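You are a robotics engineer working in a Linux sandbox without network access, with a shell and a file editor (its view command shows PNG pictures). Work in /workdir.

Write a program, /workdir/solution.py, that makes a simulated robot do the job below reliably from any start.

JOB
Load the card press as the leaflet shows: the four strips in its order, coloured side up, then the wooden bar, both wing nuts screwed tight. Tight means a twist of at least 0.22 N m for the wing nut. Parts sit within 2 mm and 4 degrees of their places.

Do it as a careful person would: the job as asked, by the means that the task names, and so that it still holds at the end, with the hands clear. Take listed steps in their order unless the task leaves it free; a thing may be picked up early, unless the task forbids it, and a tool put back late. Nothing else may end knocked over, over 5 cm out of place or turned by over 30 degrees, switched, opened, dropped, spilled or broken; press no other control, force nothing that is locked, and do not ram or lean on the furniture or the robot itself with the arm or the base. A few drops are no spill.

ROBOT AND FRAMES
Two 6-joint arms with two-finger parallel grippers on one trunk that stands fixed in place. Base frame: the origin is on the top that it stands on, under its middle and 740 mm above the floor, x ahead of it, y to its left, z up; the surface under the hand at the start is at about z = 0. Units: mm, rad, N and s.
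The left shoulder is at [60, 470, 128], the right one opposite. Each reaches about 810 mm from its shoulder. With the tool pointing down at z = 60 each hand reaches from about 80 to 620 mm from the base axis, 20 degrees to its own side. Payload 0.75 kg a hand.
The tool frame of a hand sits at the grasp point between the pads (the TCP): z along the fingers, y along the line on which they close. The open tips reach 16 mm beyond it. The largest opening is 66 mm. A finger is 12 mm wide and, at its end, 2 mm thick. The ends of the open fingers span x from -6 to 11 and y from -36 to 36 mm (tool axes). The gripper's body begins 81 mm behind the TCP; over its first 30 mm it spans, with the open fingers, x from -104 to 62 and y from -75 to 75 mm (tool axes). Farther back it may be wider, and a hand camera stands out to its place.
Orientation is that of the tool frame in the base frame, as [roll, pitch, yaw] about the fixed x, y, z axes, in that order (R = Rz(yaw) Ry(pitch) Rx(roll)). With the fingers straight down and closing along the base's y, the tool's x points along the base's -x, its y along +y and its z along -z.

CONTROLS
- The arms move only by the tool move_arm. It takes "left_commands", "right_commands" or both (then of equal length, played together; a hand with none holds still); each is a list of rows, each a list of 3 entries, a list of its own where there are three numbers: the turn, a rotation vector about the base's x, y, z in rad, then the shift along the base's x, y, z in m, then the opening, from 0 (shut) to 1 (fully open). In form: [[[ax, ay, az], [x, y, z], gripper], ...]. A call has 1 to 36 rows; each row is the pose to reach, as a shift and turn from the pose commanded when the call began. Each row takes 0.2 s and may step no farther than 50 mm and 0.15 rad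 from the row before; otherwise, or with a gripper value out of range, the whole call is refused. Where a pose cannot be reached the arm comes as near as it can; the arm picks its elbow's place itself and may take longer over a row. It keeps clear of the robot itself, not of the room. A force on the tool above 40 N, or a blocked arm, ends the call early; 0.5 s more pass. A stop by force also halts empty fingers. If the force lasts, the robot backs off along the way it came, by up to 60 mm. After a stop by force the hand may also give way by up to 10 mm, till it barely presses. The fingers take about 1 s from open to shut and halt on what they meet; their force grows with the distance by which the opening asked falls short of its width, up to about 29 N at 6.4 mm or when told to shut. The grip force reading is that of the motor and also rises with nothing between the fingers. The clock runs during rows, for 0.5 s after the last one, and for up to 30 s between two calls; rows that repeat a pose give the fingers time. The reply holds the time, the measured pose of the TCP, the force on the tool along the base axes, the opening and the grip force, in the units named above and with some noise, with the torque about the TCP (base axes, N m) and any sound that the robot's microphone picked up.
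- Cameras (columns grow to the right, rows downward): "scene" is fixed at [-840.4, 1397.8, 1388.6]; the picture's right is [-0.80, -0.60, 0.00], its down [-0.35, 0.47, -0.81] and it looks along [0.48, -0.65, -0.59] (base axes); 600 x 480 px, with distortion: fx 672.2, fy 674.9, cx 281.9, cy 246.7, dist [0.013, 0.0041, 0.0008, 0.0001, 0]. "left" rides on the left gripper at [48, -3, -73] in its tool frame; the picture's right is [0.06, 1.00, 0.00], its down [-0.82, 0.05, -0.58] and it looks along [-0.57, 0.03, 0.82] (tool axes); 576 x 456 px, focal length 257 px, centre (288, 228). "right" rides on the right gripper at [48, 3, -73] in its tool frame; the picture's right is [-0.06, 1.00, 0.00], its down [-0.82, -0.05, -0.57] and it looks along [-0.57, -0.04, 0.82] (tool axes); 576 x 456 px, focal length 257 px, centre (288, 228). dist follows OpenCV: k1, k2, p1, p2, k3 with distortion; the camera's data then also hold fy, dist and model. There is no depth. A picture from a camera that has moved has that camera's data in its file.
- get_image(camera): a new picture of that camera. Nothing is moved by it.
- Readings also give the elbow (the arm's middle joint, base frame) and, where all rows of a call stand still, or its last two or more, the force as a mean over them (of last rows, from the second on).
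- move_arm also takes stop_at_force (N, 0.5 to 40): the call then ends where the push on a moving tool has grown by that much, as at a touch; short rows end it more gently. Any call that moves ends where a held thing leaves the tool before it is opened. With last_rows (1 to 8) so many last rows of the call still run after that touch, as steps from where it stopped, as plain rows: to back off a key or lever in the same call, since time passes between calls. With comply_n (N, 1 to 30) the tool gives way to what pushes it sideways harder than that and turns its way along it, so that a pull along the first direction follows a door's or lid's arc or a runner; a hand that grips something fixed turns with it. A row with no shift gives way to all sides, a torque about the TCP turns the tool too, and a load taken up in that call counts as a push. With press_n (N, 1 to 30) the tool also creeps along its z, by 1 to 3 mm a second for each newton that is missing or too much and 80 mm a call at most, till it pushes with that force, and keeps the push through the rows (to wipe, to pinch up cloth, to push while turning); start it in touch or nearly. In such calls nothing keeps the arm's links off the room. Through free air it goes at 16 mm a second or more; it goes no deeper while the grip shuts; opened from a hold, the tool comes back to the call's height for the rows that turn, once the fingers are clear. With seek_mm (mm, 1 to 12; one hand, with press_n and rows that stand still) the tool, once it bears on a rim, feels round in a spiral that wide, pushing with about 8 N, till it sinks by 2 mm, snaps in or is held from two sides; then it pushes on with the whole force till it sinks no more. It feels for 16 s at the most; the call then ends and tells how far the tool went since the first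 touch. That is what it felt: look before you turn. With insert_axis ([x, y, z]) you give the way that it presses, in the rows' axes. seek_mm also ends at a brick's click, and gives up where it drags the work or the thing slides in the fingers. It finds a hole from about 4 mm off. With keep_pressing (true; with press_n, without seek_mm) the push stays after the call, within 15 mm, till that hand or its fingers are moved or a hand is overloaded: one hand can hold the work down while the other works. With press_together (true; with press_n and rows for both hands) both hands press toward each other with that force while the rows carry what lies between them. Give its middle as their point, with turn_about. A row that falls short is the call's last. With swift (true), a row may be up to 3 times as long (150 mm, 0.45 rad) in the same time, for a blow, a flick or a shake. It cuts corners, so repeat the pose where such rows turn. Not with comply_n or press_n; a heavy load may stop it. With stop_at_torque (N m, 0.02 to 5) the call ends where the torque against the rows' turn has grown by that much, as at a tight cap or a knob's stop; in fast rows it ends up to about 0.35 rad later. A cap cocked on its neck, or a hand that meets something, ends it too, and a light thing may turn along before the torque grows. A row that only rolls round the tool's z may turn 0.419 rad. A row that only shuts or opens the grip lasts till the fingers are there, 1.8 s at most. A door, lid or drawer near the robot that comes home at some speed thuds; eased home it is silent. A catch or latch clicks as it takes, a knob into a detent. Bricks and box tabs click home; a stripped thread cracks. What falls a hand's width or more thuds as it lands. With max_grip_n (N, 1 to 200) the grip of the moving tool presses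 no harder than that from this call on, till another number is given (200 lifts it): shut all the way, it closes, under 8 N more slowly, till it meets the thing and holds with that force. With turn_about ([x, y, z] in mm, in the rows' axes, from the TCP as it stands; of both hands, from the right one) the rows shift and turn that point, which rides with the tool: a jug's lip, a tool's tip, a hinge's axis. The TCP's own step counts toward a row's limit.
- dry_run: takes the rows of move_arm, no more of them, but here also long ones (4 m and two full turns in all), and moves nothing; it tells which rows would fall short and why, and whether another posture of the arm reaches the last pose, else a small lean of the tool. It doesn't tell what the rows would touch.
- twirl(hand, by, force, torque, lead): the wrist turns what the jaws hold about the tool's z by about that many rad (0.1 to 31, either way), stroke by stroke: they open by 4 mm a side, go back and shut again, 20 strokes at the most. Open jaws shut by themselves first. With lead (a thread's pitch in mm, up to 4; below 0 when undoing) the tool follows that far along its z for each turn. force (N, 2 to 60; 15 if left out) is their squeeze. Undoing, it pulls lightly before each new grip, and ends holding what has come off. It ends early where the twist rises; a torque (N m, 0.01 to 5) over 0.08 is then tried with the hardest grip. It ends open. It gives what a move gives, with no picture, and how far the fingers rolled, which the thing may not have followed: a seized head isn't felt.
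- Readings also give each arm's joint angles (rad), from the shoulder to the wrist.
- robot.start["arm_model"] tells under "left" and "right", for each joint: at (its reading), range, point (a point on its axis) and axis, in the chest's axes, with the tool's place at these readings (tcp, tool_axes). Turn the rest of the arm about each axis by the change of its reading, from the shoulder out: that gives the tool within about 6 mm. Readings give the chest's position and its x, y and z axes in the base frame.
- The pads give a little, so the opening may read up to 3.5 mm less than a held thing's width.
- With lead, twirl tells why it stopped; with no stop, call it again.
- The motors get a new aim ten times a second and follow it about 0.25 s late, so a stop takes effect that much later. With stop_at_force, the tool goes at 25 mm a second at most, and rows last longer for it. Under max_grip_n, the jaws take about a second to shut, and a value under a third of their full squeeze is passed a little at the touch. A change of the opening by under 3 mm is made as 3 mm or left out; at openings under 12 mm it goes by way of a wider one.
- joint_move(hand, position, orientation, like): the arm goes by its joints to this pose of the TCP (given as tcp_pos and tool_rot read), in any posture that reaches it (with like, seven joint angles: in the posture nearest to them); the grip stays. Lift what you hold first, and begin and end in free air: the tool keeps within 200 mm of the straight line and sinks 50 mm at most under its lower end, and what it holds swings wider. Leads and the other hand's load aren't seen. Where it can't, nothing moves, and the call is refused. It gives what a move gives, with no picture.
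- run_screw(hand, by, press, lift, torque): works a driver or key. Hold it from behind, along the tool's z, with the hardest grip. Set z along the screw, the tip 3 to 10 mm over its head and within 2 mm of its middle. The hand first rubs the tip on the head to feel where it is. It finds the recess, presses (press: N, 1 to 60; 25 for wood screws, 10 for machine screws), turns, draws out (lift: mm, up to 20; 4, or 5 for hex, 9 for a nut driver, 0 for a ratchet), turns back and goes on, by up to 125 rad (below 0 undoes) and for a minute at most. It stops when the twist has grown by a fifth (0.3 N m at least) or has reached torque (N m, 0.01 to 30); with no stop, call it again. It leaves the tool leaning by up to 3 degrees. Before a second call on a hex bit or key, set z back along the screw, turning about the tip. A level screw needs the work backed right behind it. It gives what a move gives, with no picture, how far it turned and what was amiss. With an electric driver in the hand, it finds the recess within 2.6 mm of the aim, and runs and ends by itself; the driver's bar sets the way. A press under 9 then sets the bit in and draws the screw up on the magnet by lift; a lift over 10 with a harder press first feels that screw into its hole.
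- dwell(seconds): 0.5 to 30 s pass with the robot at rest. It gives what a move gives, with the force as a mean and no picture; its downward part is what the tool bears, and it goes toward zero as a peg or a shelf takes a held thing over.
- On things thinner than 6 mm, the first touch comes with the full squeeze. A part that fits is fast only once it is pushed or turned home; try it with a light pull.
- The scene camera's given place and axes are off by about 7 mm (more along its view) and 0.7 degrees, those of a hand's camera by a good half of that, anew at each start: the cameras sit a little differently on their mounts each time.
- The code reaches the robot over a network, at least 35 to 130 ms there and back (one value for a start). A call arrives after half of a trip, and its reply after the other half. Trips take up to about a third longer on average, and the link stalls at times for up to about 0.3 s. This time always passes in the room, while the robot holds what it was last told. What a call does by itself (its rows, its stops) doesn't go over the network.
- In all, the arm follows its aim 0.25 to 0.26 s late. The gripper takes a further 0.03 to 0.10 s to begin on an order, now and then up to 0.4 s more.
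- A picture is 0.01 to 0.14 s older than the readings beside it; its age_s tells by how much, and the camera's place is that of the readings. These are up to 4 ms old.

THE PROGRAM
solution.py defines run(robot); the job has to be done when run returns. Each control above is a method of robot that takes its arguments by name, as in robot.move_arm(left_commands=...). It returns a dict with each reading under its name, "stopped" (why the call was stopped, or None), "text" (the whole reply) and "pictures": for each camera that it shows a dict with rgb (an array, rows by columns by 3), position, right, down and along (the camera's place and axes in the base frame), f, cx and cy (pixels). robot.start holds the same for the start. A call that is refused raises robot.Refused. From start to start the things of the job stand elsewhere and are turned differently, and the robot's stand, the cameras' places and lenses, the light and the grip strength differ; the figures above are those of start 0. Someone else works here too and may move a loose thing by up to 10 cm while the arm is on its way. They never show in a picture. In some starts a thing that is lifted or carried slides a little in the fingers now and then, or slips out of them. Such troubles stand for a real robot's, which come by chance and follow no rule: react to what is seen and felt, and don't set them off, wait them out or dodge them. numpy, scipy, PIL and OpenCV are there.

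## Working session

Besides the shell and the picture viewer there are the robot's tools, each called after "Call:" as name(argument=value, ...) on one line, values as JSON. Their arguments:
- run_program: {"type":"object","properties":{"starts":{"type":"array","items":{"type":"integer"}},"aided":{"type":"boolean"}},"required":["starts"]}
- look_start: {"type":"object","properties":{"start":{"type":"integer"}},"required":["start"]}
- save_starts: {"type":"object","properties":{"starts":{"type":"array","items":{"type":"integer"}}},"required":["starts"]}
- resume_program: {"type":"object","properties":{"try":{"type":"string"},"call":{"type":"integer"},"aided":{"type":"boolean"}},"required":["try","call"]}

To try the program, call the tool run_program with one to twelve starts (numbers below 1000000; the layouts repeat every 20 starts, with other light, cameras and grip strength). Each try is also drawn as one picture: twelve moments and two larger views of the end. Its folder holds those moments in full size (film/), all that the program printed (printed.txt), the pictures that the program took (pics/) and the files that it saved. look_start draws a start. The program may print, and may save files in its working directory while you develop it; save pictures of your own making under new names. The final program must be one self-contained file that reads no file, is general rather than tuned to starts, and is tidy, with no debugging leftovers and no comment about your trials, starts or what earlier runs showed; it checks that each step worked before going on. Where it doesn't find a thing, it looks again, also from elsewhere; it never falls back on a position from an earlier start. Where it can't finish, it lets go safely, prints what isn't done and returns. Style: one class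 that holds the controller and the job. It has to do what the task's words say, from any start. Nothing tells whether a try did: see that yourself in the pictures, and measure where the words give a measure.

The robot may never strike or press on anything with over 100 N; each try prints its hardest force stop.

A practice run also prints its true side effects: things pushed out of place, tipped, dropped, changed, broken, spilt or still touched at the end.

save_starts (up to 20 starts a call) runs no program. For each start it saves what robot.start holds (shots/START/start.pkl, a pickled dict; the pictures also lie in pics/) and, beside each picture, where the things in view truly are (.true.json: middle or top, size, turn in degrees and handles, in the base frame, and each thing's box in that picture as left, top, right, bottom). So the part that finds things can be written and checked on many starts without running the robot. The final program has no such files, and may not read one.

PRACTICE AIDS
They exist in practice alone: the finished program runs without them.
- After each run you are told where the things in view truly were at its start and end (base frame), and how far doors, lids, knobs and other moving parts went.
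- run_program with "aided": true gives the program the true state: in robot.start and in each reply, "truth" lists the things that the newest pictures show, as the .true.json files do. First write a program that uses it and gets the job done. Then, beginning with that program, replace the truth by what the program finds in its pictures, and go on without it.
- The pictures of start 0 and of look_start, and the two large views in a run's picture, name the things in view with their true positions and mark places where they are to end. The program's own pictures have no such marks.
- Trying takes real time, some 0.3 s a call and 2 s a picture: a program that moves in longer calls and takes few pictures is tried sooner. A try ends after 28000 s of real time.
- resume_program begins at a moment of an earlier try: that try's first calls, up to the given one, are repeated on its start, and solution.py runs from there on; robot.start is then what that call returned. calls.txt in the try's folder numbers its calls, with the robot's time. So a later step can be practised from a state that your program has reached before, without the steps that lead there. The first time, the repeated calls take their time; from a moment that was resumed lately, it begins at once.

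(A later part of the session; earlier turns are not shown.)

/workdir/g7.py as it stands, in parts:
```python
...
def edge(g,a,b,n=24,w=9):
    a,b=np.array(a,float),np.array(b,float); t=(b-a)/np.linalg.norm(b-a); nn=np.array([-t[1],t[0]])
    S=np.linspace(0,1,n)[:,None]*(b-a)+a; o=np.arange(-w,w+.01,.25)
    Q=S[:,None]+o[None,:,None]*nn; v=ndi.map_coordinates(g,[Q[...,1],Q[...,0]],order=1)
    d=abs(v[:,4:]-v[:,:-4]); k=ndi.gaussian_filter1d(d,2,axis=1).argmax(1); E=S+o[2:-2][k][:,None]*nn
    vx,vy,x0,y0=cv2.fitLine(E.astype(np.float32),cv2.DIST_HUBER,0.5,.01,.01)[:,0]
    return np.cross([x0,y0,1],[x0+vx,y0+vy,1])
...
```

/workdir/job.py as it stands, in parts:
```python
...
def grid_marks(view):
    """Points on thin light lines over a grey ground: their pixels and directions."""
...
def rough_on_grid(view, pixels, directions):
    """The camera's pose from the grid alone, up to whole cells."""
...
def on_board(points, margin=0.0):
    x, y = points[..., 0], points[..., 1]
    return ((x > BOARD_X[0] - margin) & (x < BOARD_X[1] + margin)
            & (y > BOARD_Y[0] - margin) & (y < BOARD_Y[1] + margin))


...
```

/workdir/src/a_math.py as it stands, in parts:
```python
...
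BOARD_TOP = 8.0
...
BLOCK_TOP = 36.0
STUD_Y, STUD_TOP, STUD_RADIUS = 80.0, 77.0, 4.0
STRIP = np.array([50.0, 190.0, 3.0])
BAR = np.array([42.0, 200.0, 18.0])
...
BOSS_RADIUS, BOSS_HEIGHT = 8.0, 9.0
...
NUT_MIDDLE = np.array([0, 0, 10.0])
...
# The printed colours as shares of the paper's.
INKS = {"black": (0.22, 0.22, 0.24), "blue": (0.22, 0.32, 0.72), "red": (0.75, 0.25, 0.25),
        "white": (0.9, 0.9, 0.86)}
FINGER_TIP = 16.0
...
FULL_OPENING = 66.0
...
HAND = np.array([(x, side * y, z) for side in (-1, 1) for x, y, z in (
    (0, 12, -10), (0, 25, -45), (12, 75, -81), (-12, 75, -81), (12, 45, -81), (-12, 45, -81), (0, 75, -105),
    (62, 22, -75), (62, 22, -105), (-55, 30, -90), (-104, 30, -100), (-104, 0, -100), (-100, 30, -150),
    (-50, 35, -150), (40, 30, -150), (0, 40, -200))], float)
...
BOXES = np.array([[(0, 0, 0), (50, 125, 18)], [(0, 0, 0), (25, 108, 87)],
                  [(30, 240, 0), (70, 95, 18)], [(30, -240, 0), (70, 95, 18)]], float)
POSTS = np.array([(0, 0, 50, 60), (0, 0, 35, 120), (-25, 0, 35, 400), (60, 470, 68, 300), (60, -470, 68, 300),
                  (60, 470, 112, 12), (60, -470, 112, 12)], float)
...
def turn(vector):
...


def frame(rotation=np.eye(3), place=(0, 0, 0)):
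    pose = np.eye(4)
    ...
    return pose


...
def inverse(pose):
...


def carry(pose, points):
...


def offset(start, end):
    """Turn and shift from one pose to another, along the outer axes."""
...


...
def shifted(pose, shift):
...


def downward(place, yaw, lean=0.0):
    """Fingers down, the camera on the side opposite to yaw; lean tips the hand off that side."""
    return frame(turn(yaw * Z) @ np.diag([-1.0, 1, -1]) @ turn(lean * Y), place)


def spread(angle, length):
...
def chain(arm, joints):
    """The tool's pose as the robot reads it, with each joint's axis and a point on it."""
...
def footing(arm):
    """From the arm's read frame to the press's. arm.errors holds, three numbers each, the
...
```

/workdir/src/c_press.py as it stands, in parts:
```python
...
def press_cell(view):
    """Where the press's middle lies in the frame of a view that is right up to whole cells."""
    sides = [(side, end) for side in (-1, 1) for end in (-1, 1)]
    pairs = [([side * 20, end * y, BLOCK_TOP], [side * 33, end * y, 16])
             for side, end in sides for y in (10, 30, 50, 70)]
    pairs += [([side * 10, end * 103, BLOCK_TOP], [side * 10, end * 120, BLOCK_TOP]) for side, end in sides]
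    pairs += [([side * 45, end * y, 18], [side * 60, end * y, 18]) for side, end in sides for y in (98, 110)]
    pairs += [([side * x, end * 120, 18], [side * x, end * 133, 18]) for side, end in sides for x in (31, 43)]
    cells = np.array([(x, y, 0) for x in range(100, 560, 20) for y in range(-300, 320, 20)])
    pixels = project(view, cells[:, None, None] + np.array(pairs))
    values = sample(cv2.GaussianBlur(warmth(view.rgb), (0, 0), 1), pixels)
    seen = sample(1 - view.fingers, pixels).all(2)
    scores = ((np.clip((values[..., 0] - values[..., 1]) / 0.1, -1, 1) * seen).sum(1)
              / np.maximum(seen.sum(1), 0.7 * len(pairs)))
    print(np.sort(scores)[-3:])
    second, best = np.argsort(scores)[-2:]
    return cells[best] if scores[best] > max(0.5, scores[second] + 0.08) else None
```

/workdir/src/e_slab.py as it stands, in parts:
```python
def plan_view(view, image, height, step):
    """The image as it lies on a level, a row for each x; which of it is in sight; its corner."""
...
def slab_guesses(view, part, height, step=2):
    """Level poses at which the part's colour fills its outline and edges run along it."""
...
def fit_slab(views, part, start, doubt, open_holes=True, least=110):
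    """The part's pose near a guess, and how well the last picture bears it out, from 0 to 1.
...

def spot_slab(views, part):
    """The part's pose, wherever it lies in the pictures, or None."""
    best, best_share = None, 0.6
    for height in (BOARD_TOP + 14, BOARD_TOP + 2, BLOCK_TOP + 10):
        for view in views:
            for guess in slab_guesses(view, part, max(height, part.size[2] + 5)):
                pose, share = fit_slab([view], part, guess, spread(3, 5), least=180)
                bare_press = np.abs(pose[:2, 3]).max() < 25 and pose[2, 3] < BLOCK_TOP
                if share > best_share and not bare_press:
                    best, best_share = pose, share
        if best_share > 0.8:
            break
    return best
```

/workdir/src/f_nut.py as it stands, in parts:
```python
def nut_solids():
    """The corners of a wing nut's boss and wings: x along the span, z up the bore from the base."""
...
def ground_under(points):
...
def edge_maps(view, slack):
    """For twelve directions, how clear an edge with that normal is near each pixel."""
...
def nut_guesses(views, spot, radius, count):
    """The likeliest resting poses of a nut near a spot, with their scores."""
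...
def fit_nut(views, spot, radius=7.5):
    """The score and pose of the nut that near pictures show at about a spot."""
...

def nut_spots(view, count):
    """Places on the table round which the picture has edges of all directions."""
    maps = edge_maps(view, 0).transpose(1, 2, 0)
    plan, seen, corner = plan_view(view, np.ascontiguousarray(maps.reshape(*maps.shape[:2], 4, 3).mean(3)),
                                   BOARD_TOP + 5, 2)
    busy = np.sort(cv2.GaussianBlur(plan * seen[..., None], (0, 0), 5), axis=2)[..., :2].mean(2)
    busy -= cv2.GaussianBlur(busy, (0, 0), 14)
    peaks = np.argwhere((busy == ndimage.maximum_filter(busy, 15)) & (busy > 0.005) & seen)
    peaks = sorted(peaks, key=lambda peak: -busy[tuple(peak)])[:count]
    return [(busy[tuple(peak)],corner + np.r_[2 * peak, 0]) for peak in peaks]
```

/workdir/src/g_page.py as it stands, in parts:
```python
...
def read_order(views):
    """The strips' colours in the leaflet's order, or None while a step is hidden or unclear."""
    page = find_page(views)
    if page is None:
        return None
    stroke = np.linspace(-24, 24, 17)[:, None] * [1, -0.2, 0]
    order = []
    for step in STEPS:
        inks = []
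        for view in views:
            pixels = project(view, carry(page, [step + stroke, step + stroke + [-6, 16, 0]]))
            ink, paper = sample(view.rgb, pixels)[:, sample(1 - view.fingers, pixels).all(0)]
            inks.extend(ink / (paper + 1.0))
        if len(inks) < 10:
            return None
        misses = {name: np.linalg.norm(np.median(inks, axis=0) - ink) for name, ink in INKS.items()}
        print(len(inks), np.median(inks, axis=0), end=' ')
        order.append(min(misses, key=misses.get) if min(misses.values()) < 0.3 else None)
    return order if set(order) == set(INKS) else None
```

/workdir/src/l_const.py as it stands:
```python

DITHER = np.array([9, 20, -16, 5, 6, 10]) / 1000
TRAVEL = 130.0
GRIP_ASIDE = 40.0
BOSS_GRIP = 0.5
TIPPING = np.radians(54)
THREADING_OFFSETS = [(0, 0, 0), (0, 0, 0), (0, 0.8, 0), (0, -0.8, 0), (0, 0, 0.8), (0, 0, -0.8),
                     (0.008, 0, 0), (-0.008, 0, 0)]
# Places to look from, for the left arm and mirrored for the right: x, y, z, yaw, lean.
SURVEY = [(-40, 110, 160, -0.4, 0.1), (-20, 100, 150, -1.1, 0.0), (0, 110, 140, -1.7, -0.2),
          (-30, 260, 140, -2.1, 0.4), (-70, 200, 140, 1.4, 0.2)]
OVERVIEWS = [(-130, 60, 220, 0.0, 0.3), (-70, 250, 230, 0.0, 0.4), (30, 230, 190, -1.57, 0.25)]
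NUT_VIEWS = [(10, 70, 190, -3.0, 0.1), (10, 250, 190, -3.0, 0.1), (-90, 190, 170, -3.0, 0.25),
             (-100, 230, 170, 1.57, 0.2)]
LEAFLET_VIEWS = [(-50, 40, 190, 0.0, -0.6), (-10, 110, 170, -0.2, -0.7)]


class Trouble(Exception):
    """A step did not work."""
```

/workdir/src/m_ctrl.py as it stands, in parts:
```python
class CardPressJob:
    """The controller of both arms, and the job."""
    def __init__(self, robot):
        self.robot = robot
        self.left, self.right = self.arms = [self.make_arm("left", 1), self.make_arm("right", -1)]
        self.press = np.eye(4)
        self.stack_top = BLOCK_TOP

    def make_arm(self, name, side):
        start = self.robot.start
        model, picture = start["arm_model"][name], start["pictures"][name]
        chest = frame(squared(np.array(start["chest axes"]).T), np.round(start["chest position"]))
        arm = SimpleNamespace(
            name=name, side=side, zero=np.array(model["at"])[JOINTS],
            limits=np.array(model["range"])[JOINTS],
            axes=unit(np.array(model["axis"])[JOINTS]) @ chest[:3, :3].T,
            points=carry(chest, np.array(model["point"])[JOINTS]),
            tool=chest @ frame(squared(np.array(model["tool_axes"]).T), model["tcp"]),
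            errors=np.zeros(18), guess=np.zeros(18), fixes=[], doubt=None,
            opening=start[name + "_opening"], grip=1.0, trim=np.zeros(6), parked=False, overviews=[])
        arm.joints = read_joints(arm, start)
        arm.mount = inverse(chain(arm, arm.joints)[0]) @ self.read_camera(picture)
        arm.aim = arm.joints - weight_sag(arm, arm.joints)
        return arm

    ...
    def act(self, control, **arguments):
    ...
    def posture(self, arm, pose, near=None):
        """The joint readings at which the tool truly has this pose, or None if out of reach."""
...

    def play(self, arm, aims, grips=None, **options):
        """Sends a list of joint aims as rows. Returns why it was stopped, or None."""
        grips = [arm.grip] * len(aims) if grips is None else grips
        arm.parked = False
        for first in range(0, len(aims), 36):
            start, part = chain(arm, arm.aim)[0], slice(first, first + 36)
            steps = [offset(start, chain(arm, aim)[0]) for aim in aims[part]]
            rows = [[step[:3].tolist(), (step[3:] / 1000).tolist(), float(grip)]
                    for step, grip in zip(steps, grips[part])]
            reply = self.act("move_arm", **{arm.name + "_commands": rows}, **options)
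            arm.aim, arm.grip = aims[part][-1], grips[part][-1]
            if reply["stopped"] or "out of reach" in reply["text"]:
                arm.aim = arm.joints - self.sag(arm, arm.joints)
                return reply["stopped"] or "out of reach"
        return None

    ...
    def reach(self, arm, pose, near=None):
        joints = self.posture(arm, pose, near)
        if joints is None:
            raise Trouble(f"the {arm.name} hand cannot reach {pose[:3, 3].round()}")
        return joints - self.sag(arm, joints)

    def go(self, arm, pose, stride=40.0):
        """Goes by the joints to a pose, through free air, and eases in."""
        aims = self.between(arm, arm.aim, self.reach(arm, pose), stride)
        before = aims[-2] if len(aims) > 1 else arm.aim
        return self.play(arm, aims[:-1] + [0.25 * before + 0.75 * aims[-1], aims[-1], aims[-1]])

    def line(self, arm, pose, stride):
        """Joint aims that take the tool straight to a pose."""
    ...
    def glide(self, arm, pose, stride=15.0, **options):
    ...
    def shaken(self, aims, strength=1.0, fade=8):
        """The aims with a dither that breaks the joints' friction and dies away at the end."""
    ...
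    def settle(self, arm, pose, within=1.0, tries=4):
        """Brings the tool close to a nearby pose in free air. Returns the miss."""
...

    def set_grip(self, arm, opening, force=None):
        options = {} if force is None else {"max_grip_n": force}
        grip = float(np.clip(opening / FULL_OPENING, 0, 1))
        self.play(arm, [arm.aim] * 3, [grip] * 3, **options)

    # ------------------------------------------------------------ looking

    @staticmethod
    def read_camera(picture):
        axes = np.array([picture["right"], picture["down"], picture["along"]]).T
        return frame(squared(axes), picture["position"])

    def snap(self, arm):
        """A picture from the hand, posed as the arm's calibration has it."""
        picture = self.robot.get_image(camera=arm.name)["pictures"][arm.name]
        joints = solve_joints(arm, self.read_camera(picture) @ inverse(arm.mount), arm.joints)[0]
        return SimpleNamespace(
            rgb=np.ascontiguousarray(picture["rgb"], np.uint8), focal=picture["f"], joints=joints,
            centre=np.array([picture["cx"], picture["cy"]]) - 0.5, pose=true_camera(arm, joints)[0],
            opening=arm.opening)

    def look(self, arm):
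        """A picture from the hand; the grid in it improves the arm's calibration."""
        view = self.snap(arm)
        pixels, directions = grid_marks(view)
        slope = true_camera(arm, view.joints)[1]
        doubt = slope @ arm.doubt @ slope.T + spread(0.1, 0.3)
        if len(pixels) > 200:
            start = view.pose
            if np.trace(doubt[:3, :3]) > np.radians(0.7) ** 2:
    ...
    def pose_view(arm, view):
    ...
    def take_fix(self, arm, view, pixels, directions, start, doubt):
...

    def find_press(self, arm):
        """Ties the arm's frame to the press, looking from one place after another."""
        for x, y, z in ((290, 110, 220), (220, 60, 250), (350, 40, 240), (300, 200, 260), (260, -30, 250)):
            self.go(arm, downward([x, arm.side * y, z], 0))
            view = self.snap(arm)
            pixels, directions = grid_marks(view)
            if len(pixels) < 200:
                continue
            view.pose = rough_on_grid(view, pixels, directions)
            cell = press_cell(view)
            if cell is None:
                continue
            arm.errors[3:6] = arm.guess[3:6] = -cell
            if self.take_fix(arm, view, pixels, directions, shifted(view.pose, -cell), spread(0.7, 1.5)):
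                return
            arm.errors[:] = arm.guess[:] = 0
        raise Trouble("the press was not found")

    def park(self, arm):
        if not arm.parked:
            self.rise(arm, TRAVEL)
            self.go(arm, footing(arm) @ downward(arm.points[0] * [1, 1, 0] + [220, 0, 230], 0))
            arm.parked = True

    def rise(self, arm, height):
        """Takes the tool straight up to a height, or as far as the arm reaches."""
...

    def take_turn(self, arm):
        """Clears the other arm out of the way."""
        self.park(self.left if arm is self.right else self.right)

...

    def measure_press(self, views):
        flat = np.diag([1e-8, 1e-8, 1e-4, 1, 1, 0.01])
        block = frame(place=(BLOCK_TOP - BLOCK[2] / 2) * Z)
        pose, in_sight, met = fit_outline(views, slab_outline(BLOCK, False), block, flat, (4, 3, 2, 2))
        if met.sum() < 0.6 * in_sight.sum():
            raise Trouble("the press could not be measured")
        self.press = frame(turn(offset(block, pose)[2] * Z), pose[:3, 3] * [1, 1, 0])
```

```bash
cd /workdir; python3 - <<'E'
import re
def sub(f,a,b,n=1):
    s=open('src/'+f).read(); assert a in s,(f,a); open('src/'+f,'w').write(s.replace(a,b) if n==0 else s.replace(a,b,n))
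sub('c_press.py',"    print(np.sort(scores)[-3:])\n","")
sub('c_press.py',"/ 0.1, -1, 1)","/ 0.07, -1, 1)")
sub('g_page.py',"        print(len(inks), np.median(inks, axis=0), end=' ')\n","")
sub('a_math.py','"black": (0.22, 0.22, 0.24), "blue": (0.22, 0.32, 0.72), "red": (0.75, 0.25, 0.25),\n        "white": (0.9, 0.9, 0.86)','"black": (0.2, 0.2, 0.22), "blue": (0.23, 0.34, 0.64), "red": (0.7, 0.23, 0.23),\n        "white": (0.92, 0.9, 0.86)')
s=open('src/f_nut.py').read()
s=s[:s.index('def nut_spots')]+'''
def nut_spots(view):
    """Places on the table round which the picture has edges of all directions, and how clear."""
    maps = edge_maps(view, 0).transpose(1, 2, 0)
    quarters = np.ascontiguousarray(maps.reshape(*maps.shape[:2], 4, 3).mean(3))
    plan, seen, corner = plan_view(view, quarters, BOARD_TOP + 5, 2)
    busy = np.sort(cv2.GaussianBlur(plan * seen[..., None], (0, 0), 5), axis=2)[..., :2].mean(2)
    busy -= cv2.GaussianBlur(busy, (0, 0), 14)
    peaks = np.argwhere((busy == ndimage.maximum_filter(busy, 15)) & (busy > 0.045) & seen)
    return [(busy[tuple(peak)], corner + np.r_[2 * peak, 0]) for peak in peaks]

'''
open('src/f_nut.py','w').write(s)
open('src/l_const.py','w').write('''
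DITHER = np.array([9, 20, -16, 5, 6, 10]) / 1000
TRAVEL = 130.0
GRIP_ASIDE = 40.0
BOSS_GRIP = 0.5
TIPPING = np.radians(54)
PITCH, LEAD_IN = 1.25, 4.0
TWIST = 0.38
ATTEMPTS = 8
THREADING_OFFSETS = [(0, 0, 0), (0, 0, 0), (0, 0.8, 0), (0, -0.8, 0), (0, 0, 0.8), (0, 0, -0.8),
                     (0.008, 0, 0), (-0.008, 0, 0)]
# Places to look from, for the left arm and mirrored for the right: x, y, z, yaw, lean.
PRESS_VIEWS = [(-30, 100, 210, -0.2, 0.1), (0, 110, 160, -1.0, 0.0), (-90, 60, 240, 0.0, 0.0),
               (40, 170, 200, -1.0, -0.2), (-60, 180, 250, -0.3, 0.2), (-90, 0, 200, -0.6, -0.2)]
SURVEY = [(-40, 110, 160, -0.4, 0.1), (-20, 100, 150, -1.1, 0.0), (0, 110, 140, -1.7, -0.2),
          (-30, 260, 140, -2.1, 0.4), (-70, 200, 140, 1.4, 0.2)]
OVERVIEWS = [(-130, 60, 220, 0.0, 0.3), (-70, 250, 230, 0.0, 0.4), (30, 230, 190, -1.57, 0.25)]
NUT_VIEWS = [(10, 70, 190, -3.0, 0.1), (10, 250, 190, -3.0, 0.1), (-90, 190, 170, -3.0, 0.25),
             (-100, 230, 170, 1.57, 0.2)]
LEAFLET_VIEWS = [(-50, 40, 190, 0.0, -0.6), (-10, 110, 170, -0.2, -0.7), (-30, 120, 170, 0.3, -0.6)]

''')
for f in ('m_ctrl.py','n_slab.py','o_nut.py'):
    s=open('src/'+f).read(); open('src/'+f,'w').write(s.replace('raise Trouble','raise RuntimeError'))

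sub('m_ctrl.py',"""        self.stack_top = BLOCK_TOP
""","""        self.stack_top = BLOCK_TOP
        self.sightings = []
""")
sub('m_ctrl.py',"parked=False, overviews=[])","parked=False, overviews=[],\n            source=None, screwed=False)")
sub('m_ctrl.py','''    def play(self, arm, aims, grips=None, **options):
        """Sends a list of joint aims as rows. Returns why it was stopped, or None."""
        grips = [arm.grip] * len(aims) if grips is None else grips
        arm.parked = False
        for first in range(0, len(aims), 36):
            start, part = chain(arm, arm.aim)[0], slice(first, first + 36)
            steps = [offset(start, chain(arm, aim)[0]) for aim in aims[part]]
            rows = [[step[:3].tolist(), (step[3:] / 1000).tolist(), float(grip)]
                    for step, grip in zip(steps, grips[part])]
            reply = self.act("move_arm", **{arm.name + "_commands": rows}, **options)
            arm.aim, arm.grip = aims[part][-1], grips[part][-1]
''','''    @staticmethod
    def rows(arm, aims):
        start = chain(arm, arm.aim)[0]
        steps = [offset(start, chain(arm, aim)[0]) for aim in aims]
        return {arm.name + "_commands": [[step[:3].tolist(), (step[3:] / 1000).tolist(), arm.grip]
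                                         for step in steps]}

    def play(self, arm, aims, **options):
        """Sends a list of joint aims as rows. Returns why it was stopped, or None."""
        arm.parked = False
        for first in range(0, len(aims), 36):
            batch = aims[first:first + 36]
            reply = self.act("move_arm", **self.rows(arm, batch), **options)
            arm.aim = batch[-1]
''')
sub('m_ctrl.py','''    def go(self, arm, pose, stride=40.0):''','''    def allowed(self, arm, poses):
        """Whether the robot would let the arm go to these poses in turn."""
        aims = [arm.aim] + [self.reach(arm, pose) for pose in poses]
        way = [aim for start, end in zip(aims, aims[1:]) for aim in np.linspace(start, end, 7)[1:]]
        return "every row is in reach" in self.robot.dry_run(**self.rows(arm, way))["text"]

    def go(self, arm, pose, stride=40.0):''')
sub('m_ctrl.py','''        grip = float(np.clip(opening / FULL_OPENING, 0, 1))
        self.play(arm, [arm.aim] * 3, [grip] * 3, **options)
''','''        arm.grip = float(np.clip(opening / FULL_OPENING, 0, 1))
        self.play(arm, [arm.aim] * 3, **options)
''')
s=open('src/m_ctrl.py').read()
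a=s.index('    def find_press'); b=s.index('    def park')
s=s[:a]+'''    def find_press(self, arm):
        """Ties the arm's frame to the press, looking from one place after another."""
        other = self.other(arm)
        middle = -other.guess[3:6] if other.fixes else np.array([320.0, 0, 0])
        for _ in self.visit(arm, PRESS_VIEWS, middle):
            view = self.pose_view(arm, self.snap(arm))
            pixels, directions = grid_marks(view)
            if len(pixels) < 200:
                continue
            view.pose = rough_on_grid(view, pixels, directions)
            cell = press_cell(view)
            if cell is None:
                continue
            arm.errors[3:6] = arm.guess[3:6] = -cell
            if self.take_fix(arm, view, pixels, directions, shifted(view.pose, -cell), spread(0.7, 1.5)):
                return
            arm.errors[:] = arm.guess[:] = 0
        raise RuntimeError("the press was not found")

'''+s[b:]
a=s.index('    def take_turn'); b=s.index('    def measure_press')
s=s[:a]+'''    def other(self, arm):
        return self.left if arm is self.right else self.right

    def take_turn(self, arm):
        """Clears the other arm out of the way and lifts this one over all things, its hand open."""
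        self.park(self.other(arm))
        self.rise(arm, TRAVEL)
        if arm.grip < 1:
            self.set_grip(arm, FULL_OPENING, 200)

    def visit(self, arm, spots, origin=0.0):
        """Goes to each of these places that the arm reaches."""
        self.take_turn(arm)
        for x, y, z, yaw, lean in spots:
            for closer in (0, 30, 60):
                place = origin + np.array([x, arm.side * (y + closer), z - closer / 2])
                pose = downward(place, arm.side * yaw, lean)
                if self.posture(arm, pose) is not None:
                    self.go(arm, pose)
                    yield pose
                    break

    def overview(self, arm, spots):
        return (self.look(arm) for _ in self.visit(arm, spots))

    def survey(self, arm):
        """Looks at the arm's half of the table from varied postures, which calibrates it."""
        self.find_press(arm)
        views = list(self.overview(arm, SURVEY + OVERVIEWS))
        if len(arm.fixes) < 5:
            raise RuntimeError(f"the {arm.name} arm could not be calibrated")
        for view in views:
            self.pose_view(arm, view)
        arm.overviews = views[-len(OVERVIEWS):]
        return views[:3]

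'''+s[b:]+'''
    def read_leaflet(self):
        views = []
        for arm in (self.right, self.left) * 2:
            views = views[-len(LEAFLET_VIEWS):] + list(self.overview(arm, LEAFLET_VIEWS))
            order = read_order(views)
            if order is not None:
                return order
        raise RuntimeError("the leaflet could not be read")

    def let_go(self, arm):
        """Sets down what the hand holds where it was taken from, and lifts the hand."""
        if arm.source is not None and arm.opening > 4:
            self.rise(arm, TRAVEL)
            self.go(arm, shifted(arm.source, 60 * Z))
            self.settle(arm, shifted(arm.source, 15 * Z), 2.0, 2)
            self.play(arm, self.shaken(self.line(arm, shifted(arm.source, 1.5 * Z), 2.0)))
        self.release(arm, 16)
        self.rise(arm, TRAVEL)

    def release(self, arm, by):
        arm.source = None
        self.set_grip(arm, arm.opening + by, 200)

    def insist(self, step, *arguments):
        """Does a step; where it fails, frees the hands and does it anew."""
        for attempt in range(1, ATTEMPTS + 1):
            try:
                return step(*arguments)
            except RuntimeError as trouble:
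                for arm in self.arms:
                    if not arm.parked:
                        self.let_go(arm)
                if attempt == ATTEMPTS:
                    raise
                print(f"Trying again: {trouble}")
'''
open('src/m_ctrl.py','w').write(s)
E
cat > src/n_slab.py <<'E'

    # ------------------------------------------------------------ strips and bar

    def locate_slab(self, part):
        """Finds a loose part in the newest overviews, else looks from one place after another."""
        if not part.sought:
            part.sought = True
            pose = spot_slab(self.left.overviews + self.right.overviews, part, self.stack_top)
            if pose is not None:
                return pose
        for arm in sorted(self.arms, key=lambda arm: arm.parked):
            for view in self.overview(arm, OVERVIEWS[::-1] + SURVEY + NUT_VIEWS):
                pose = spot_slab([view], part, self.stack_top)
                if pose is not None:
                    return pose
        raise RuntimeError(f"{part.name} was not found")

    def seat(self, arm, part, bottom):
        """The part's pose on the studs at a height, its -y end on the arm's side."""
        return self.press @ frame(turn(np.pi * (arm.side > 0) * Z), (bottom + part.size[2] / 2) * Z)

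    def plan_slab_grip(self, part, lying):
        """An arm, the part's pose with the held end as its -y end, and the tool's pose on it."""
        depth = min(part.size[2] + 2.0, 12.0)
        plans = []
        for arm in self.arms:
            for pose in (lying, lying @ frame(turn(np.pi * Z))):
                spot = carry(pose, [0, -GRIP_ASIDE, part.size[2] / 2 - depth])
                ground = BOARD_TOP if on_board(spot, 30) else 0.0
                raised = max(0.0, ground + 1.0 - spot[2])
                for lean in (-0.1, -0.2, -0.3, -0.4, -0.5):
                    hold = downward([0, -GRIP_ASIDE, part.size[2] / 2 - depth + raised], np.pi / 2, lean)
                    hold = hold @ frame(place=-FINGER_TIP * Z)
                    postures = [self.posture(arm, tool) for tool in (
                        pose @ hold, shifted(pose @ hold, 80 * Z), self.seat(arm, part, STUD_TOP + 20) @ hold)]
                    if all(joints is not None for joints in postures):
                        cost = (sum(10 * max(0, 0.95 - joints[2]) for joints in postures) - 3 * lean
                                + 0.3 * abs(postures[0][5]) - arm.side * pose[1, 3] / 100)
                        plans.append((cost, arm, pose, hold))
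        for _, arm, pose, hold in sorted(plans, key=lambda plan: plan[0]):
            if self.allowed(arm, [shifted(pose @ hold, 80 * Z), pose @ hold]):
                return arm, pose, hold
        raise RuntimeError(f"{part.name} is out of reach")

    def pick_slab(self, part, lying):
        """Grips a part by its long edges, near one hole, and lifts it.

        Returns the arm and the part's pose in the tool's frame."""
        arm, pose, hold = self.plan_slab_grip(part, lying)
        self.take_turn(arm)
        self.go(arm, shifted(pose @ hold, 80 * Z))
        views = [self.look(arm)]
        pose, share = fit_slab(views, part, pose, spread(3, 5))
        if share > 0.65:
            self.settle(arm, shifted(pose @ hold, 25 * Z), 2.0, 2)
            views.append(self.look(arm))
            pose, share = fit_slab(views, part, pose, spread(2, 3))
        if share <= 0.65:
            raise RuntimeError(f"{part.name} is not where it was seen")
        self.settle(arm, pose @ hold, 1.3, 3)
        self.set_grip(arm, 0, part.squeeze)
        if abs(arm.opening - part.size[0]) > 4.5:
            self.release(arm, FULL_OPENING)
            raise RuntimeError(f"{part.name} was missed")
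        arm.source = self.pose(arm)
        self.rise(arm, STUD_TOP + 35)
        return arm, inverse(arm.source) @ pose

    def held_slab(self, arm, part, grip):
        """The part's pose in the tool's frame as the camera sees it now."""
        view = self.look(arm)
        if abs(arm.opening - part.size[0]) > 4.5:
            raise RuntimeError(f"{part.name} slipped out of the fingers")
        tips = frame(place=(FINGER_TIP - 3) * Z)
        for pivot, slide in ((0, 0), (0.08, 0), (-0.08, 0), (0, 6), (0, -6), (0.18, 0), (-0.18, 0),
                             (0.3, 0), (-0.3, 0)):
            guess = view.tool @ tips @ frame(turn(pivot * Y), slide * X) @ inverse(tips) @ grip
            pose, share = fit_slab([view], part, guess, spread(3, 3))
            if share > 0.7:
                return inverse(view.tool) @ pose
        raise RuntimeError(f"{part.name} lies askew in the fingers")

    def on_studs(self, part, pose, below):
        """Whether both holes are round their studs, with the underside lower than a height."""
        holes = carry(inverse(self.press) @ pose, [[0, y, -part.size[2] / 2] for y in (-STUD_Y, STUD_Y)])
        misses = np.hypot(holes[:, 0], np.abs(holes[:, 1]) - STUD_Y)
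        return misses.max() < 2.5 and holes[:, 2].max() < below

    def thread_slab(self, arm, part, grip):
        """Lowers a held part over both studs and lets go of it just above the stack."""
        def holding(bottom, aside=(0, 0, 0)):
            spin, x, y = aside
            return self.seat(arm, part, bottom) @ frame(turn(spin * Z), [x, y, 0]) @ inverse(grip)

        def sunk(below):
            return self.on_studs(part, self.pose(arm) @ grip, below)

        grip = self.held_slab(arm, part, grip)
        self.go(arm, holding(STUD_TOP + 18), 25.0)
        for aside in THREADING_OFFSETS:
            grip = self.held_slab(arm, part, grip)
            self.settle(arm, holding(STUD_TOP + 4, aside), 0.8, 3)
            for depth in (10, 15):
                self.play(arm, self.shaken(self.line(arm, holding(STUD_TOP - depth, aside), 0.7), fade=4))
                grip = self.held_slab(arm, part, grip)
                if sunk(STUD_TOP - 4) or not sunk(STUD_TOP - 1):
                    break
            if sunk(STUD_TOP - 4):
                break
            self.glide(arm, shifted(self.pose(arm), (STUD_TOP + 22 - (self.pose(arm) @ grip)[2, 3]) * Z), 5.0)
        else:
            raise RuntimeError(f"{part.name} would not go over the studs")
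        arm.source = None
        for _ in range(3):
            self.play(arm, self.shaken(self.line(arm, holding(self.stack_top + 2.5), 2.0), fade=6))
            grip = self.held_slab(arm, part, grip)
            if sunk(self.stack_top + 7):
                break
        self.release(arm, 14)
        self.glide(arm, shifted(self.pose(arm), 35 * Z))

    def stacked(self, arm, part):
        """Whether the hand's camera sees the part lie on the stack."""
        pose, share = fit_slab([self.look(arm)], part, self.seat(arm, part, self.stack_top), spread(1, 2), False)
        return share > 0.6 and self.on_studs(part, pose, self.stack_top + 2.5)

    def load_slab(self, part):
        pose = self.locate_slab(part)
        if not self.on_studs(part, pose, self.stack_top + 2.5):
            arm, grip = self.pick_slab(part, pose)
            self.thread_slab(arm, part, grip)
            if not self.stacked(arm, part):
                raise RuntimeError(f"{part.name} does not lie on the stack")
        self.stack_top += part.size[2]
E
python3 - <<'E'
s=open('/workdir/src/e_slab.py').read()
a=s.index('def spot_slab')
s=s[:a]+'''def spot_slab(views, part, stack_top):
    """The part's pose, wherever it lies in the pictures, or None."""
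    best, best_share = None, 0.6
    for height in (BOARD_TOP + 14, BOARD_TOP + 2, stack_top + part.size[2], STUD_TOP + part.size[2] - 6):
        for view in views:
            for guess in slab_guesses(view, part, max(height, part.size[2] + 5)):
                pose, share = fit_slab([view], part, guess, spread(3, 5), least=180)
                if np.abs(pose[:2, 3]).max() < 6:
                    pose, share = fit_slab([view], part, guess, spread(3, 5), False, 180)
                bare_press = np.abs(pose[:2, 3]).max() < 25 and pose[2, 3] < stack_top - 1
                if share > best_share and not bare_press:
                    best, best_share = pose, share
        if best_share > 0.8:
            break
    return best

'''
open('/workdir/src/e_slab.py','w').write(s)
E
cat > src/o_nut.py <<'E'

    # ------------------------------------------------------------ finding and fetching wing nuts

    def headroom(self, points):
        """How far points stay from the press, the strips' rests, the trunk and the arms' feet."""
        from_boxes = np.abs(points[:, None] - BOXES[:, 0]) - BOXES[:, 1]
        base = carry(inverse(footing(self.left)), points)[:, None]
        from_posts = np.stack([np.linalg.norm(base[..., :2] - POSTS[:, :2], axis=2) - POSTS[:, 2],
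                               base[..., 2] - POSTS[:, 3]], 2)
        return min(np.linalg.norm(np.maximum(gaps, 0), axis=2).min() for gaps in (from_boxes, from_posts))

    def awkwardness(self, arm, poses):
        """A cost of going to all these poses; infinite where one is out of reach or has no room."""
        rooms = [self.headroom(carry(pose, HAND)) for pose in poses]
        if min(rooms) < 4:
            return np.inf
        cost = 0.0
        for pose, room in zip(poses, rooms):
            joints = self.posture(arm, pose)
            if joints is None:
                return np.inf
            cost += (8 * max(0, 0.95 - joints[2]) + 4 * max(0, 0.7 - joints[4]) + 0.1 * joints[5] ** 2
                     + max(0, 28 - room) ** 2 / 60)
        return cost

    def easiest(self, arm, poses, extra=None):
        """Of these poses, the least awkward one that the arm can come down to, or None."""
        costs = np.array([self.awkwardness(arm, [withdrawn(pose, 45), pose]) for pose in poses])
        costs += 0 if extra is None else extra
        for index in np.argsort(costs)[:np.isfinite(costs).sum()]:
            if self.allowed(arm, [withdrawn(poses[index], 45), poses[index]]):
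                return poses[index]
        return None

    def come_down(self, arm, pose):
        """Goes over all things to a low pose, the last of the way along the fingers."""
        near = withdrawn(pose, 45)
        for lift in np.arange(TRAVEL - near[2, 3], 0, -15):
            if self.posture(arm, shifted(near, lift * Z)) is not None:
                self.go(arm, shifted(near, lift * Z))
                break
        self.go(arm, near)

    def bearing(self, arm, spot):
        way = spot - carry(footing(arm), arm.points[0])
        return np.arctan2(way[1], way[0])

    def nearest_arms(self, spot):
        return sorted(self.arms, key=lambda arm: np.linalg.norm(spot - carry(footing(arm), arm.points[0])))

    def sweep(self, spots):
        """Notes the places where nuts seem to lie, the likeliest first."""
        found = []
        for arm in sorted(self.arms, key=lambda arm: arm.parked):
            for view in self.overview(arm, spots):
                for busy, spot in nut_spots(view):
                    if self.headroom(spot[None]) > 6:
                        score, pose = nut_guesses([view], spot, 9, 1)[0]
                        found.append((score + 4 * busy, carry(pose, NUT_MIDDLE)))
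        self.sightings = []
        for score, spot in sorted(found, key=lambda sighting: -sighting[0]):
            if score > 0.72 and all(np.linalg.norm(spot - other) > 22 for other in self.sightings):
                self.sightings.append(spot)
        del self.sightings[4:]

    def inspect_nut(self, arm, spot):
        """The pose of a nut near a spot, from two near pictures, or None."""
        self.take_turn(arm)
        views, place = [], np.r_[spot[:2], 62]
        for lean, aside in ((0.4, -0.5), (-0.1, 0.5)):
            changes = np.array([(swing, back) for back in (0, -0.3, 0.3) for swing in (0, -0.8, 0.8, -1.6, 1.6, 3)])
            pose = self.easiest(arm, [downward(place, self.bearing(arm, spot) + aside + swing, lean + back)
                                      for swing, back in changes], np.abs(changes) @ [0.8, 2])
            if pose is None:
                return None
            if not views:
                self.come_down(arm, pose)
            self.go(arm, pose)
            views.append(self.look(arm))
        score, nut = fit_nut(views, spot)
        return nut if score > 0.48 else None

    def find_nut(self):
        for spots in (None, NUT_VIEWS, OVERVIEWS + SURVEY):
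            if spots is not None:
                self.sweep(spots)
            while self.sightings:
                spot = self.sightings.pop(0)
                nut = self.inspect_nut(self.nearest_arms(spot)[0], spot)
                if nut is not None:
                    return nut
        raise RuntimeError("no loose wing nut was found")

    def plan_setting_down(self, arm, taker, placing):
        """The spot on the board and the heading at which placing(spot, heading) is easiest for
        one arm, and the other things leave the taker room to pick the nut up."""
        best, least = None, np.inf
        for spot in np.mgrid[-140:-80:25, -280:281:35, 0:1].reshape(3, -1).T + BOARD_TOP * Z:
            own = self.awkwardness(taker, [downward(spot + 50 * Z, self.bearing(taker, spot))])
            own += max(0, 60 - self.headroom(spot[None])) / 30
            for heading in np.radians(np.arange(0, 360, 15)) if own < least else []:
                pose = placing(spot, heading)
                hand = carry(pose, np.r_[HAND[:2], [[0, 0, FINGER_TIP]]])
                if all(np.linalg.norm(hand - other, axis=1).min() > 65 for other in self.sightings):
                    cost = own + self.awkwardness(arm, [pose, shifted(pose, 50 * Z)])
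                    if cost < least:
                        best, least = (spot, heading), cost
        if best is None:
            raise RuntimeError("there is no room to set a wing nut down")
        return best

    def pinch(self, arm, pose, opening, force):
        """Comes down to a pose with the fingers that far apart, and shuts them."""
        self.take_turn(arm)
        self.come_down(arm, pose)
        self.set_grip(arm, opening)
        self.settle(arm, withdrawn(pose, 16), 1.0, 3)
        self.settle(arm, pose, 0.8, 4)
        self.set_grip(arm, 0, force)
        arm.source = self.pose(arm)

    def set_down(self, arm, pose):
        width = arm.opening
        self.rise(arm, TRAVEL - 20)
        self.go(arm, shifted(pose, 50 * Z))
        self.settle(arm, shifted(pose, 8 * Z), 1.5, 2)
        if abs(arm.opening - width) > 4:
            raise RuntimeError("the wing nut slipped out of the fingers")
        self.play(arm, self.shaken(self.line(arm, shifted(pose, -Z), 1.0)))

    def stand_nut(self, nut, taker):
        """Takes a lying nut by the faces of its boss and tips it onto its base within the
        taker's reach. Returns where, or None if no hand gets at those faces."""
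        for arm in self.nearest_arms(nut[:3, 3]):
            grip = self.easiest(arm, boss_grips(nut))
            if grip is not None:
                break
        else:
            return None
        side = np.sign(grip[:3, 1] @ nut[:3, 2])
        spot, heading = self.plan_setting_down(arm, taker, lambda *where: tipping_pose(*where, side))
        self.pinch(arm, grip, 24, 15)
        if abs(arm.opening - BOSS_HEIGHT) > 2.5:
            arm.source = None
            raise RuntimeError("the wing nut was missed")
        pose, ahead = tipping_pose(spot, heading, side), turn(heading * Z) @ X
        self.set_down(arm, pose)
        self.release(arm, 7)
        self.glide(arm, shifted(pose, 3 * Z - 22 * ahead), 2.0)
        return spot - 6 * ahead

    def shift_nut(self, nut, taker):
        """Takes a nut as it can be taken and lays it where there is room. Returns where."""
        middle = carry(nut, NUT_MIDDLE)
        ground = ground_under(carry(nut, np.concatenate(nut_solids()))).max()
        tips, span = np.r_[middle[:2], ground + 2], np.arctan2(nut[1, 0], nut[0, 0])
        changes = np.array([(swing, lean) for swing in np.arange(12) * np.pi / 6 for lean in (0, -0.35, 0.35)])
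        poses = [withdrawn(downward(tips, span + swing, lean), FINGER_TIP) for swing, lean in changes]
        for arm in self.nearest_arms(middle):
            grip = self.easiest(arm, poses, 3 * np.abs(np.sin(changes)).sum(1))
            if grip is not None:
                break
        else:
            raise RuntimeError("a wing nut is out of reach")

        def placing(spot, heading):
            return frame(turn(heading * Z), spot + 3 * Z) @ shifted(grip, -tips + 2 * Z)

        spot, heading = self.plan_setting_down(arm, taker, placing)
        self.pinch(arm, grip, 52, 20)
        if arm.opening < 1.5:
            raise RuntimeError("the wing nut was missed")
        self.set_down(arm, placing(spot, heading))
        self.release(arm, 25)
        return spot

    def fetch_nut(self, arm):
        """Gets a nut upright into the arm's hand. Returns its pose in the tool's frame."""
        nut = self.find_nut()
        for _ in range(4):
            spot = None
            if nut[2, 2] > 0.97:
                grip = self.easiest(arm, upright_grips(nut))
                if grip is not None:
                    self.pinch(arm, grip, 34, 200)
                    self.check_boss(arm)
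                    return frame(np.diag([1.0, -1, -1]), carry(inverse(arm.source), nut[:3, 3]) * [1, 0, 1])
            else:
                spot = self.stand_nut(nut, arm)
            spot = self.shift_nut(nut, arm) if spot is None else spot
            nut = self.inspect_nut(arm, spot)
            if nut is None:
                self.sightings = []
                raise RuntimeError("the wing nut is not where it was set down")
        raise RuntimeError("the wing nut would not stand")

    # ------------------------------------------------------------ screwing

    @staticmethod
    def check_boss(arm):
        if not 12 < arm.opening < 17.5:
            raise RuntimeError("the wing nut is not in the fingers")

    def stud(self, arm, height):
        return carry(self.press, [0, arm.side * STUD_Y, height])

    @staticmethod
    def wound(arm):
        """How far the wrist has rolled clockwise from the middle of its range."""
        return -arm.side * arm.joints[5]

    def over_stud(self, arm, height, wound):
        """The tool's pose on the axis of the arm's stud, at a roll of the wrist."""
        place = self.stud(arm, height)
        joints = self.posture(arm, downward(place, self.bearing(arm, place)))
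        if joints is None:
            raise RuntimeError(f"the {arm.name} stud is out of reach")
        return downward(place, self.bearing(arm, place) - wound - arm.side * joints[5])

    def roll(self, arm, by, step, **options):
        """Rolls the wrist clockwise."""
        angles = np.linspace(0, by, int(abs(by) / step) + 2)[1:]
        return self.play(arm, [arm.aim - arm.side * angle * np.eye(6)[5] for angle in angles], **options)

    def held_nut(self, arm, held):
        """The held nut's pose in the tool's frame as the camera sees it now."""
        view = self.look(arm)
        self.check_boss(arm)
        return held

    def start_nut(self, arm, held):
        """Lowers the held nut till it has sunk over the tip of the arm's stud."""
        def holding(base, aside=(0, 0)):
            pose = self.over_stud(arm, base, -np.pi / 2)
            return shifted(pose, pose[:3, :3] @ (np.r_[aside, 0] - held[:3, 3]))

        held = self.held_nut(arm, held)
        self.rise(arm, TRAVEL)
        self.go(arm, holding(STUD_TOP + 25))
        for aside in ((0, 0), (0, 0), (1.2, 0), (-1.2, 0), (0, 1), (0, -1)):
            self.settle(arm, holding(STUD_TOP + 6, aside), 0.7, 4)
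            held = self.held_nut(arm, held)
            for depth in (0, 3, 6):
                self.play(arm, self.shaken(self.line(arm, holding(STUD_TOP - depth, aside), 0.7)))
            if carry(self.pose(arm), held[:3, 3])[2] < STUD_TOP - 0.6 * LEAD_IN:
                arm.source = None
                return
        raise RuntimeError("the wing nut would not go onto its stud")

    def regrip(self, arm, base):
        """Lets go of the nut on the stud and takes it again half a turn back."""
        pose = self.over_stud(arm, base + FINGER_TIP + 2.5, self.wound(arm) - np.pi)
        self.set_grip(arm, 50)
        self.roll(arm, -np.pi, 0.4)
        self.play(arm, self.shaken(self.line(arm, pose, 1.0), fade=6))
        self.set_grip(arm, 0, 200)
        self.check_boss(arm)

    def tighten(self, arm, friction):
        """Turns on in small steps. Returns whether the twist came up."""
        for _ in range(20):
            self.roll(arm, 0.05, 0.1)
            if arm.torque[2] > friction + TWIST:
                return True
            if self.wound(arm) > 2.7:
                break
        return False

    def screw_down(self, arm):
        """Turns the nut on the arm's stud by half turns till it is tight."""
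        base, idle = STUD_TOP - LEAD_IN, []
        while base > self.stack_top - 4 * PITCH:
            before = self.wound(arm)
            stopped = self.roll(arm, np.pi / 2 - before, 0.3, stop_at_torque=0.2)
            if not stopped:
                idle.append(arm.torque[2])
            elif self.tighten(arm, np.clip(np.median(idle or [0.1]), 0.05, 0.25)):
                self.set_grip(arm, 50)
                return
            base -= max(self.wound(arm) - before, 0.5) / (2 * np.pi) * PITCH
            if self.wound(arm) > 0.4:
                self.regrip(arm, max(base, self.stack_top))
        raise RuntimeError("the wing nut does not come tight")

    def fasten(self, arm):
        """Puts a nut on the arm's stud and screws it tight."""
        self.start_nut(arm, self.fetch_nut(arm))
        self.screw_down(arm)
        self.rise(arm, TRAVEL)

    # ------------------------------------------------------------ the job

    def run(self):
        todo = ["reading the leaflet", "the strips", "the bar", "the right wing nut", "the left wing nut"]
        try:
            self.measure_press([view for arm in self.arms for view in self.survey(arm)])
            order = self.read_leaflet()
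            todo[:2] = [f"the {colour} strip" for colour in order]
            for colour, size, squeeze in [(colour, STRIP, 9) for colour in order] + [("wood", BAR, 25)]:
                self.insist(self.load_slab, SimpleNamespace(name=todo[0], colour=colour, size=size,
                                                            squeeze=squeeze, sought=False))
                del todo[0]
            for arm in (self.right, self.left):
                self.insist(self.fasten, arm)
                del todo[0]
            print(f"Done: {', '.join(order)}, the bar and both wing nuts.")
        except (RuntimeError, self.robot.Refused) as trouble:
            print(f"Gave up, as {trouble}. Not done: {', '.join(todo)}.")
        for arm in self.arms:
            self.park(arm)


def run(robot):
    CardPressJob(robot).run()
E
python3 - <<'E'
s=open('/workdir/src/f_nut.py').read()
s+='''
def boss_grips(nut):
    """The two tool poses that take a lying nut by the faces of its boss, from above."""
    up = np.sign(nut[2, 1]) * nut[:3, 1]
    tips = carry(nut, BOSS_HEIGHT / 2 * Z) + BOSS_GRIP * up
    return [frame(np.c_[np.cross(side * nut[:3, 2], -up), side * nut[:3, 2], -up], tips + FINGER_TIP * up)
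            for side in (1, -1)]


def upright_grips(nut):
    """The two tool poses that take a standing nut across its boss."""
    span = np.arctan2(nut[1, 0], nut[0, 0])
    return [downward(nut[:3, 3] + (FINGER_TIP + 1.5) * Z, span + half) for half in (0, np.pi)]


def tipping_pose(spot, heading, side):
    """The tool's pose when a nut held by its faces meets a spot with its base's far edge."""
    ahead = turn(heading * Z) @ X
    along = ahead * np.sin(TIPPING) - Z * np.cos(TIPPING)
    bore = ahead * np.cos(TIPPING) + Z * np.sin(TIPPING)
    place = spot + BOSS_RADIUS * ahead + BOSS_HEIGHT / 2 * bore - (BOSS_RADIUS + BOSS_GRIP + FINGER_TIP) * along
    return frame(np.c_[np.cross(side * bore, along), side * bore, along], place)

'''
open('/workdir/src/f_nut.py','w').write(s)
s=open('/workdir/src/a_math.py').read()
s=s.replace('''def downward(''','''def withdrawn(pose, by):
    return shifted(pose, -by * pose[:3, 2])


def downward(''')
open('/workdir/src/a_math.py','w').write(s)
E
./build.sh; python3 -c "import job"; python3 - <<'E'
import pickle
for r in ['runs/004_start12','runs/011_start12','runs/003_start12']:
  try:
    L=pickle.load(open('/workdir/'+r+'/log.pkl','rb'))
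    print([rep for n,name,kw,rep in L if name=='dry_run'][:1])
  except Exception as e: print(e)
E
grep -l dry_run runs/*/solution.py
```

```text
[]
[{'stopped': None, 'text': 'every row is in reach', 'every row is in reach': '', 'truth': [{'name': 'card strip', 'centre': [339.0, -5.0, 37.0], 'size': [190.0, 50.0, 3.0], 'yaw': -90.0, 'tilt': 0, 'foot_top_z': [36.0, 39.0]}, {'name': 'card strip', 'centre': [339.0, -4.0, 40.0], 'size': [190.0, 50.0, 3.0], 'yaw': -90.0, 'tilt': 0, 'foot_top_z': [39.0, 42.0]}, {'name': 'card strip', 'centre': [340.0, -4.0, 43.0], 'size': [190.0, 50.0, 3.0], 'yaw': -90.0, 'tilt': 0, 'foot_top_z': [42.0, 45.0]}, {'name': 'card strip', 'centre': [339.0, -4.0, 46.0], 'size': [190.0, 50.0, 3.0], 'yaw': -90.0, 'tilt': 0, 'foot_top_z': [45.0, 48.0]}, {'name': 'press bar', 'centre': [339.0, -4.0, 57.0], 'size': [200.0, 42.0, 18.0], 'yaw': 90.0, 'tilt': 0, 'foot_top_z': [48.0, 66.0]}, {'name': 'wing nut', 'centre': [197.0, -140.0, 16.0], 'size': [41.0, 16.0, 20.0], 'yaw': -70.0, 'tilt': 90, 'foot_top_z': [2.0, 29.0]}, {'name': 'wing nut', 'centre': [251.0, -332.0, 16.0], 'size': [41.0, 16.0, 20.0], 'yaw': 150.0, 'tilt': 90, 'foot_top_z': [2.0, 29.0]}]}]
not enough values to unpack (expected 4, got 2)
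runs/011_start12/solution.py
```

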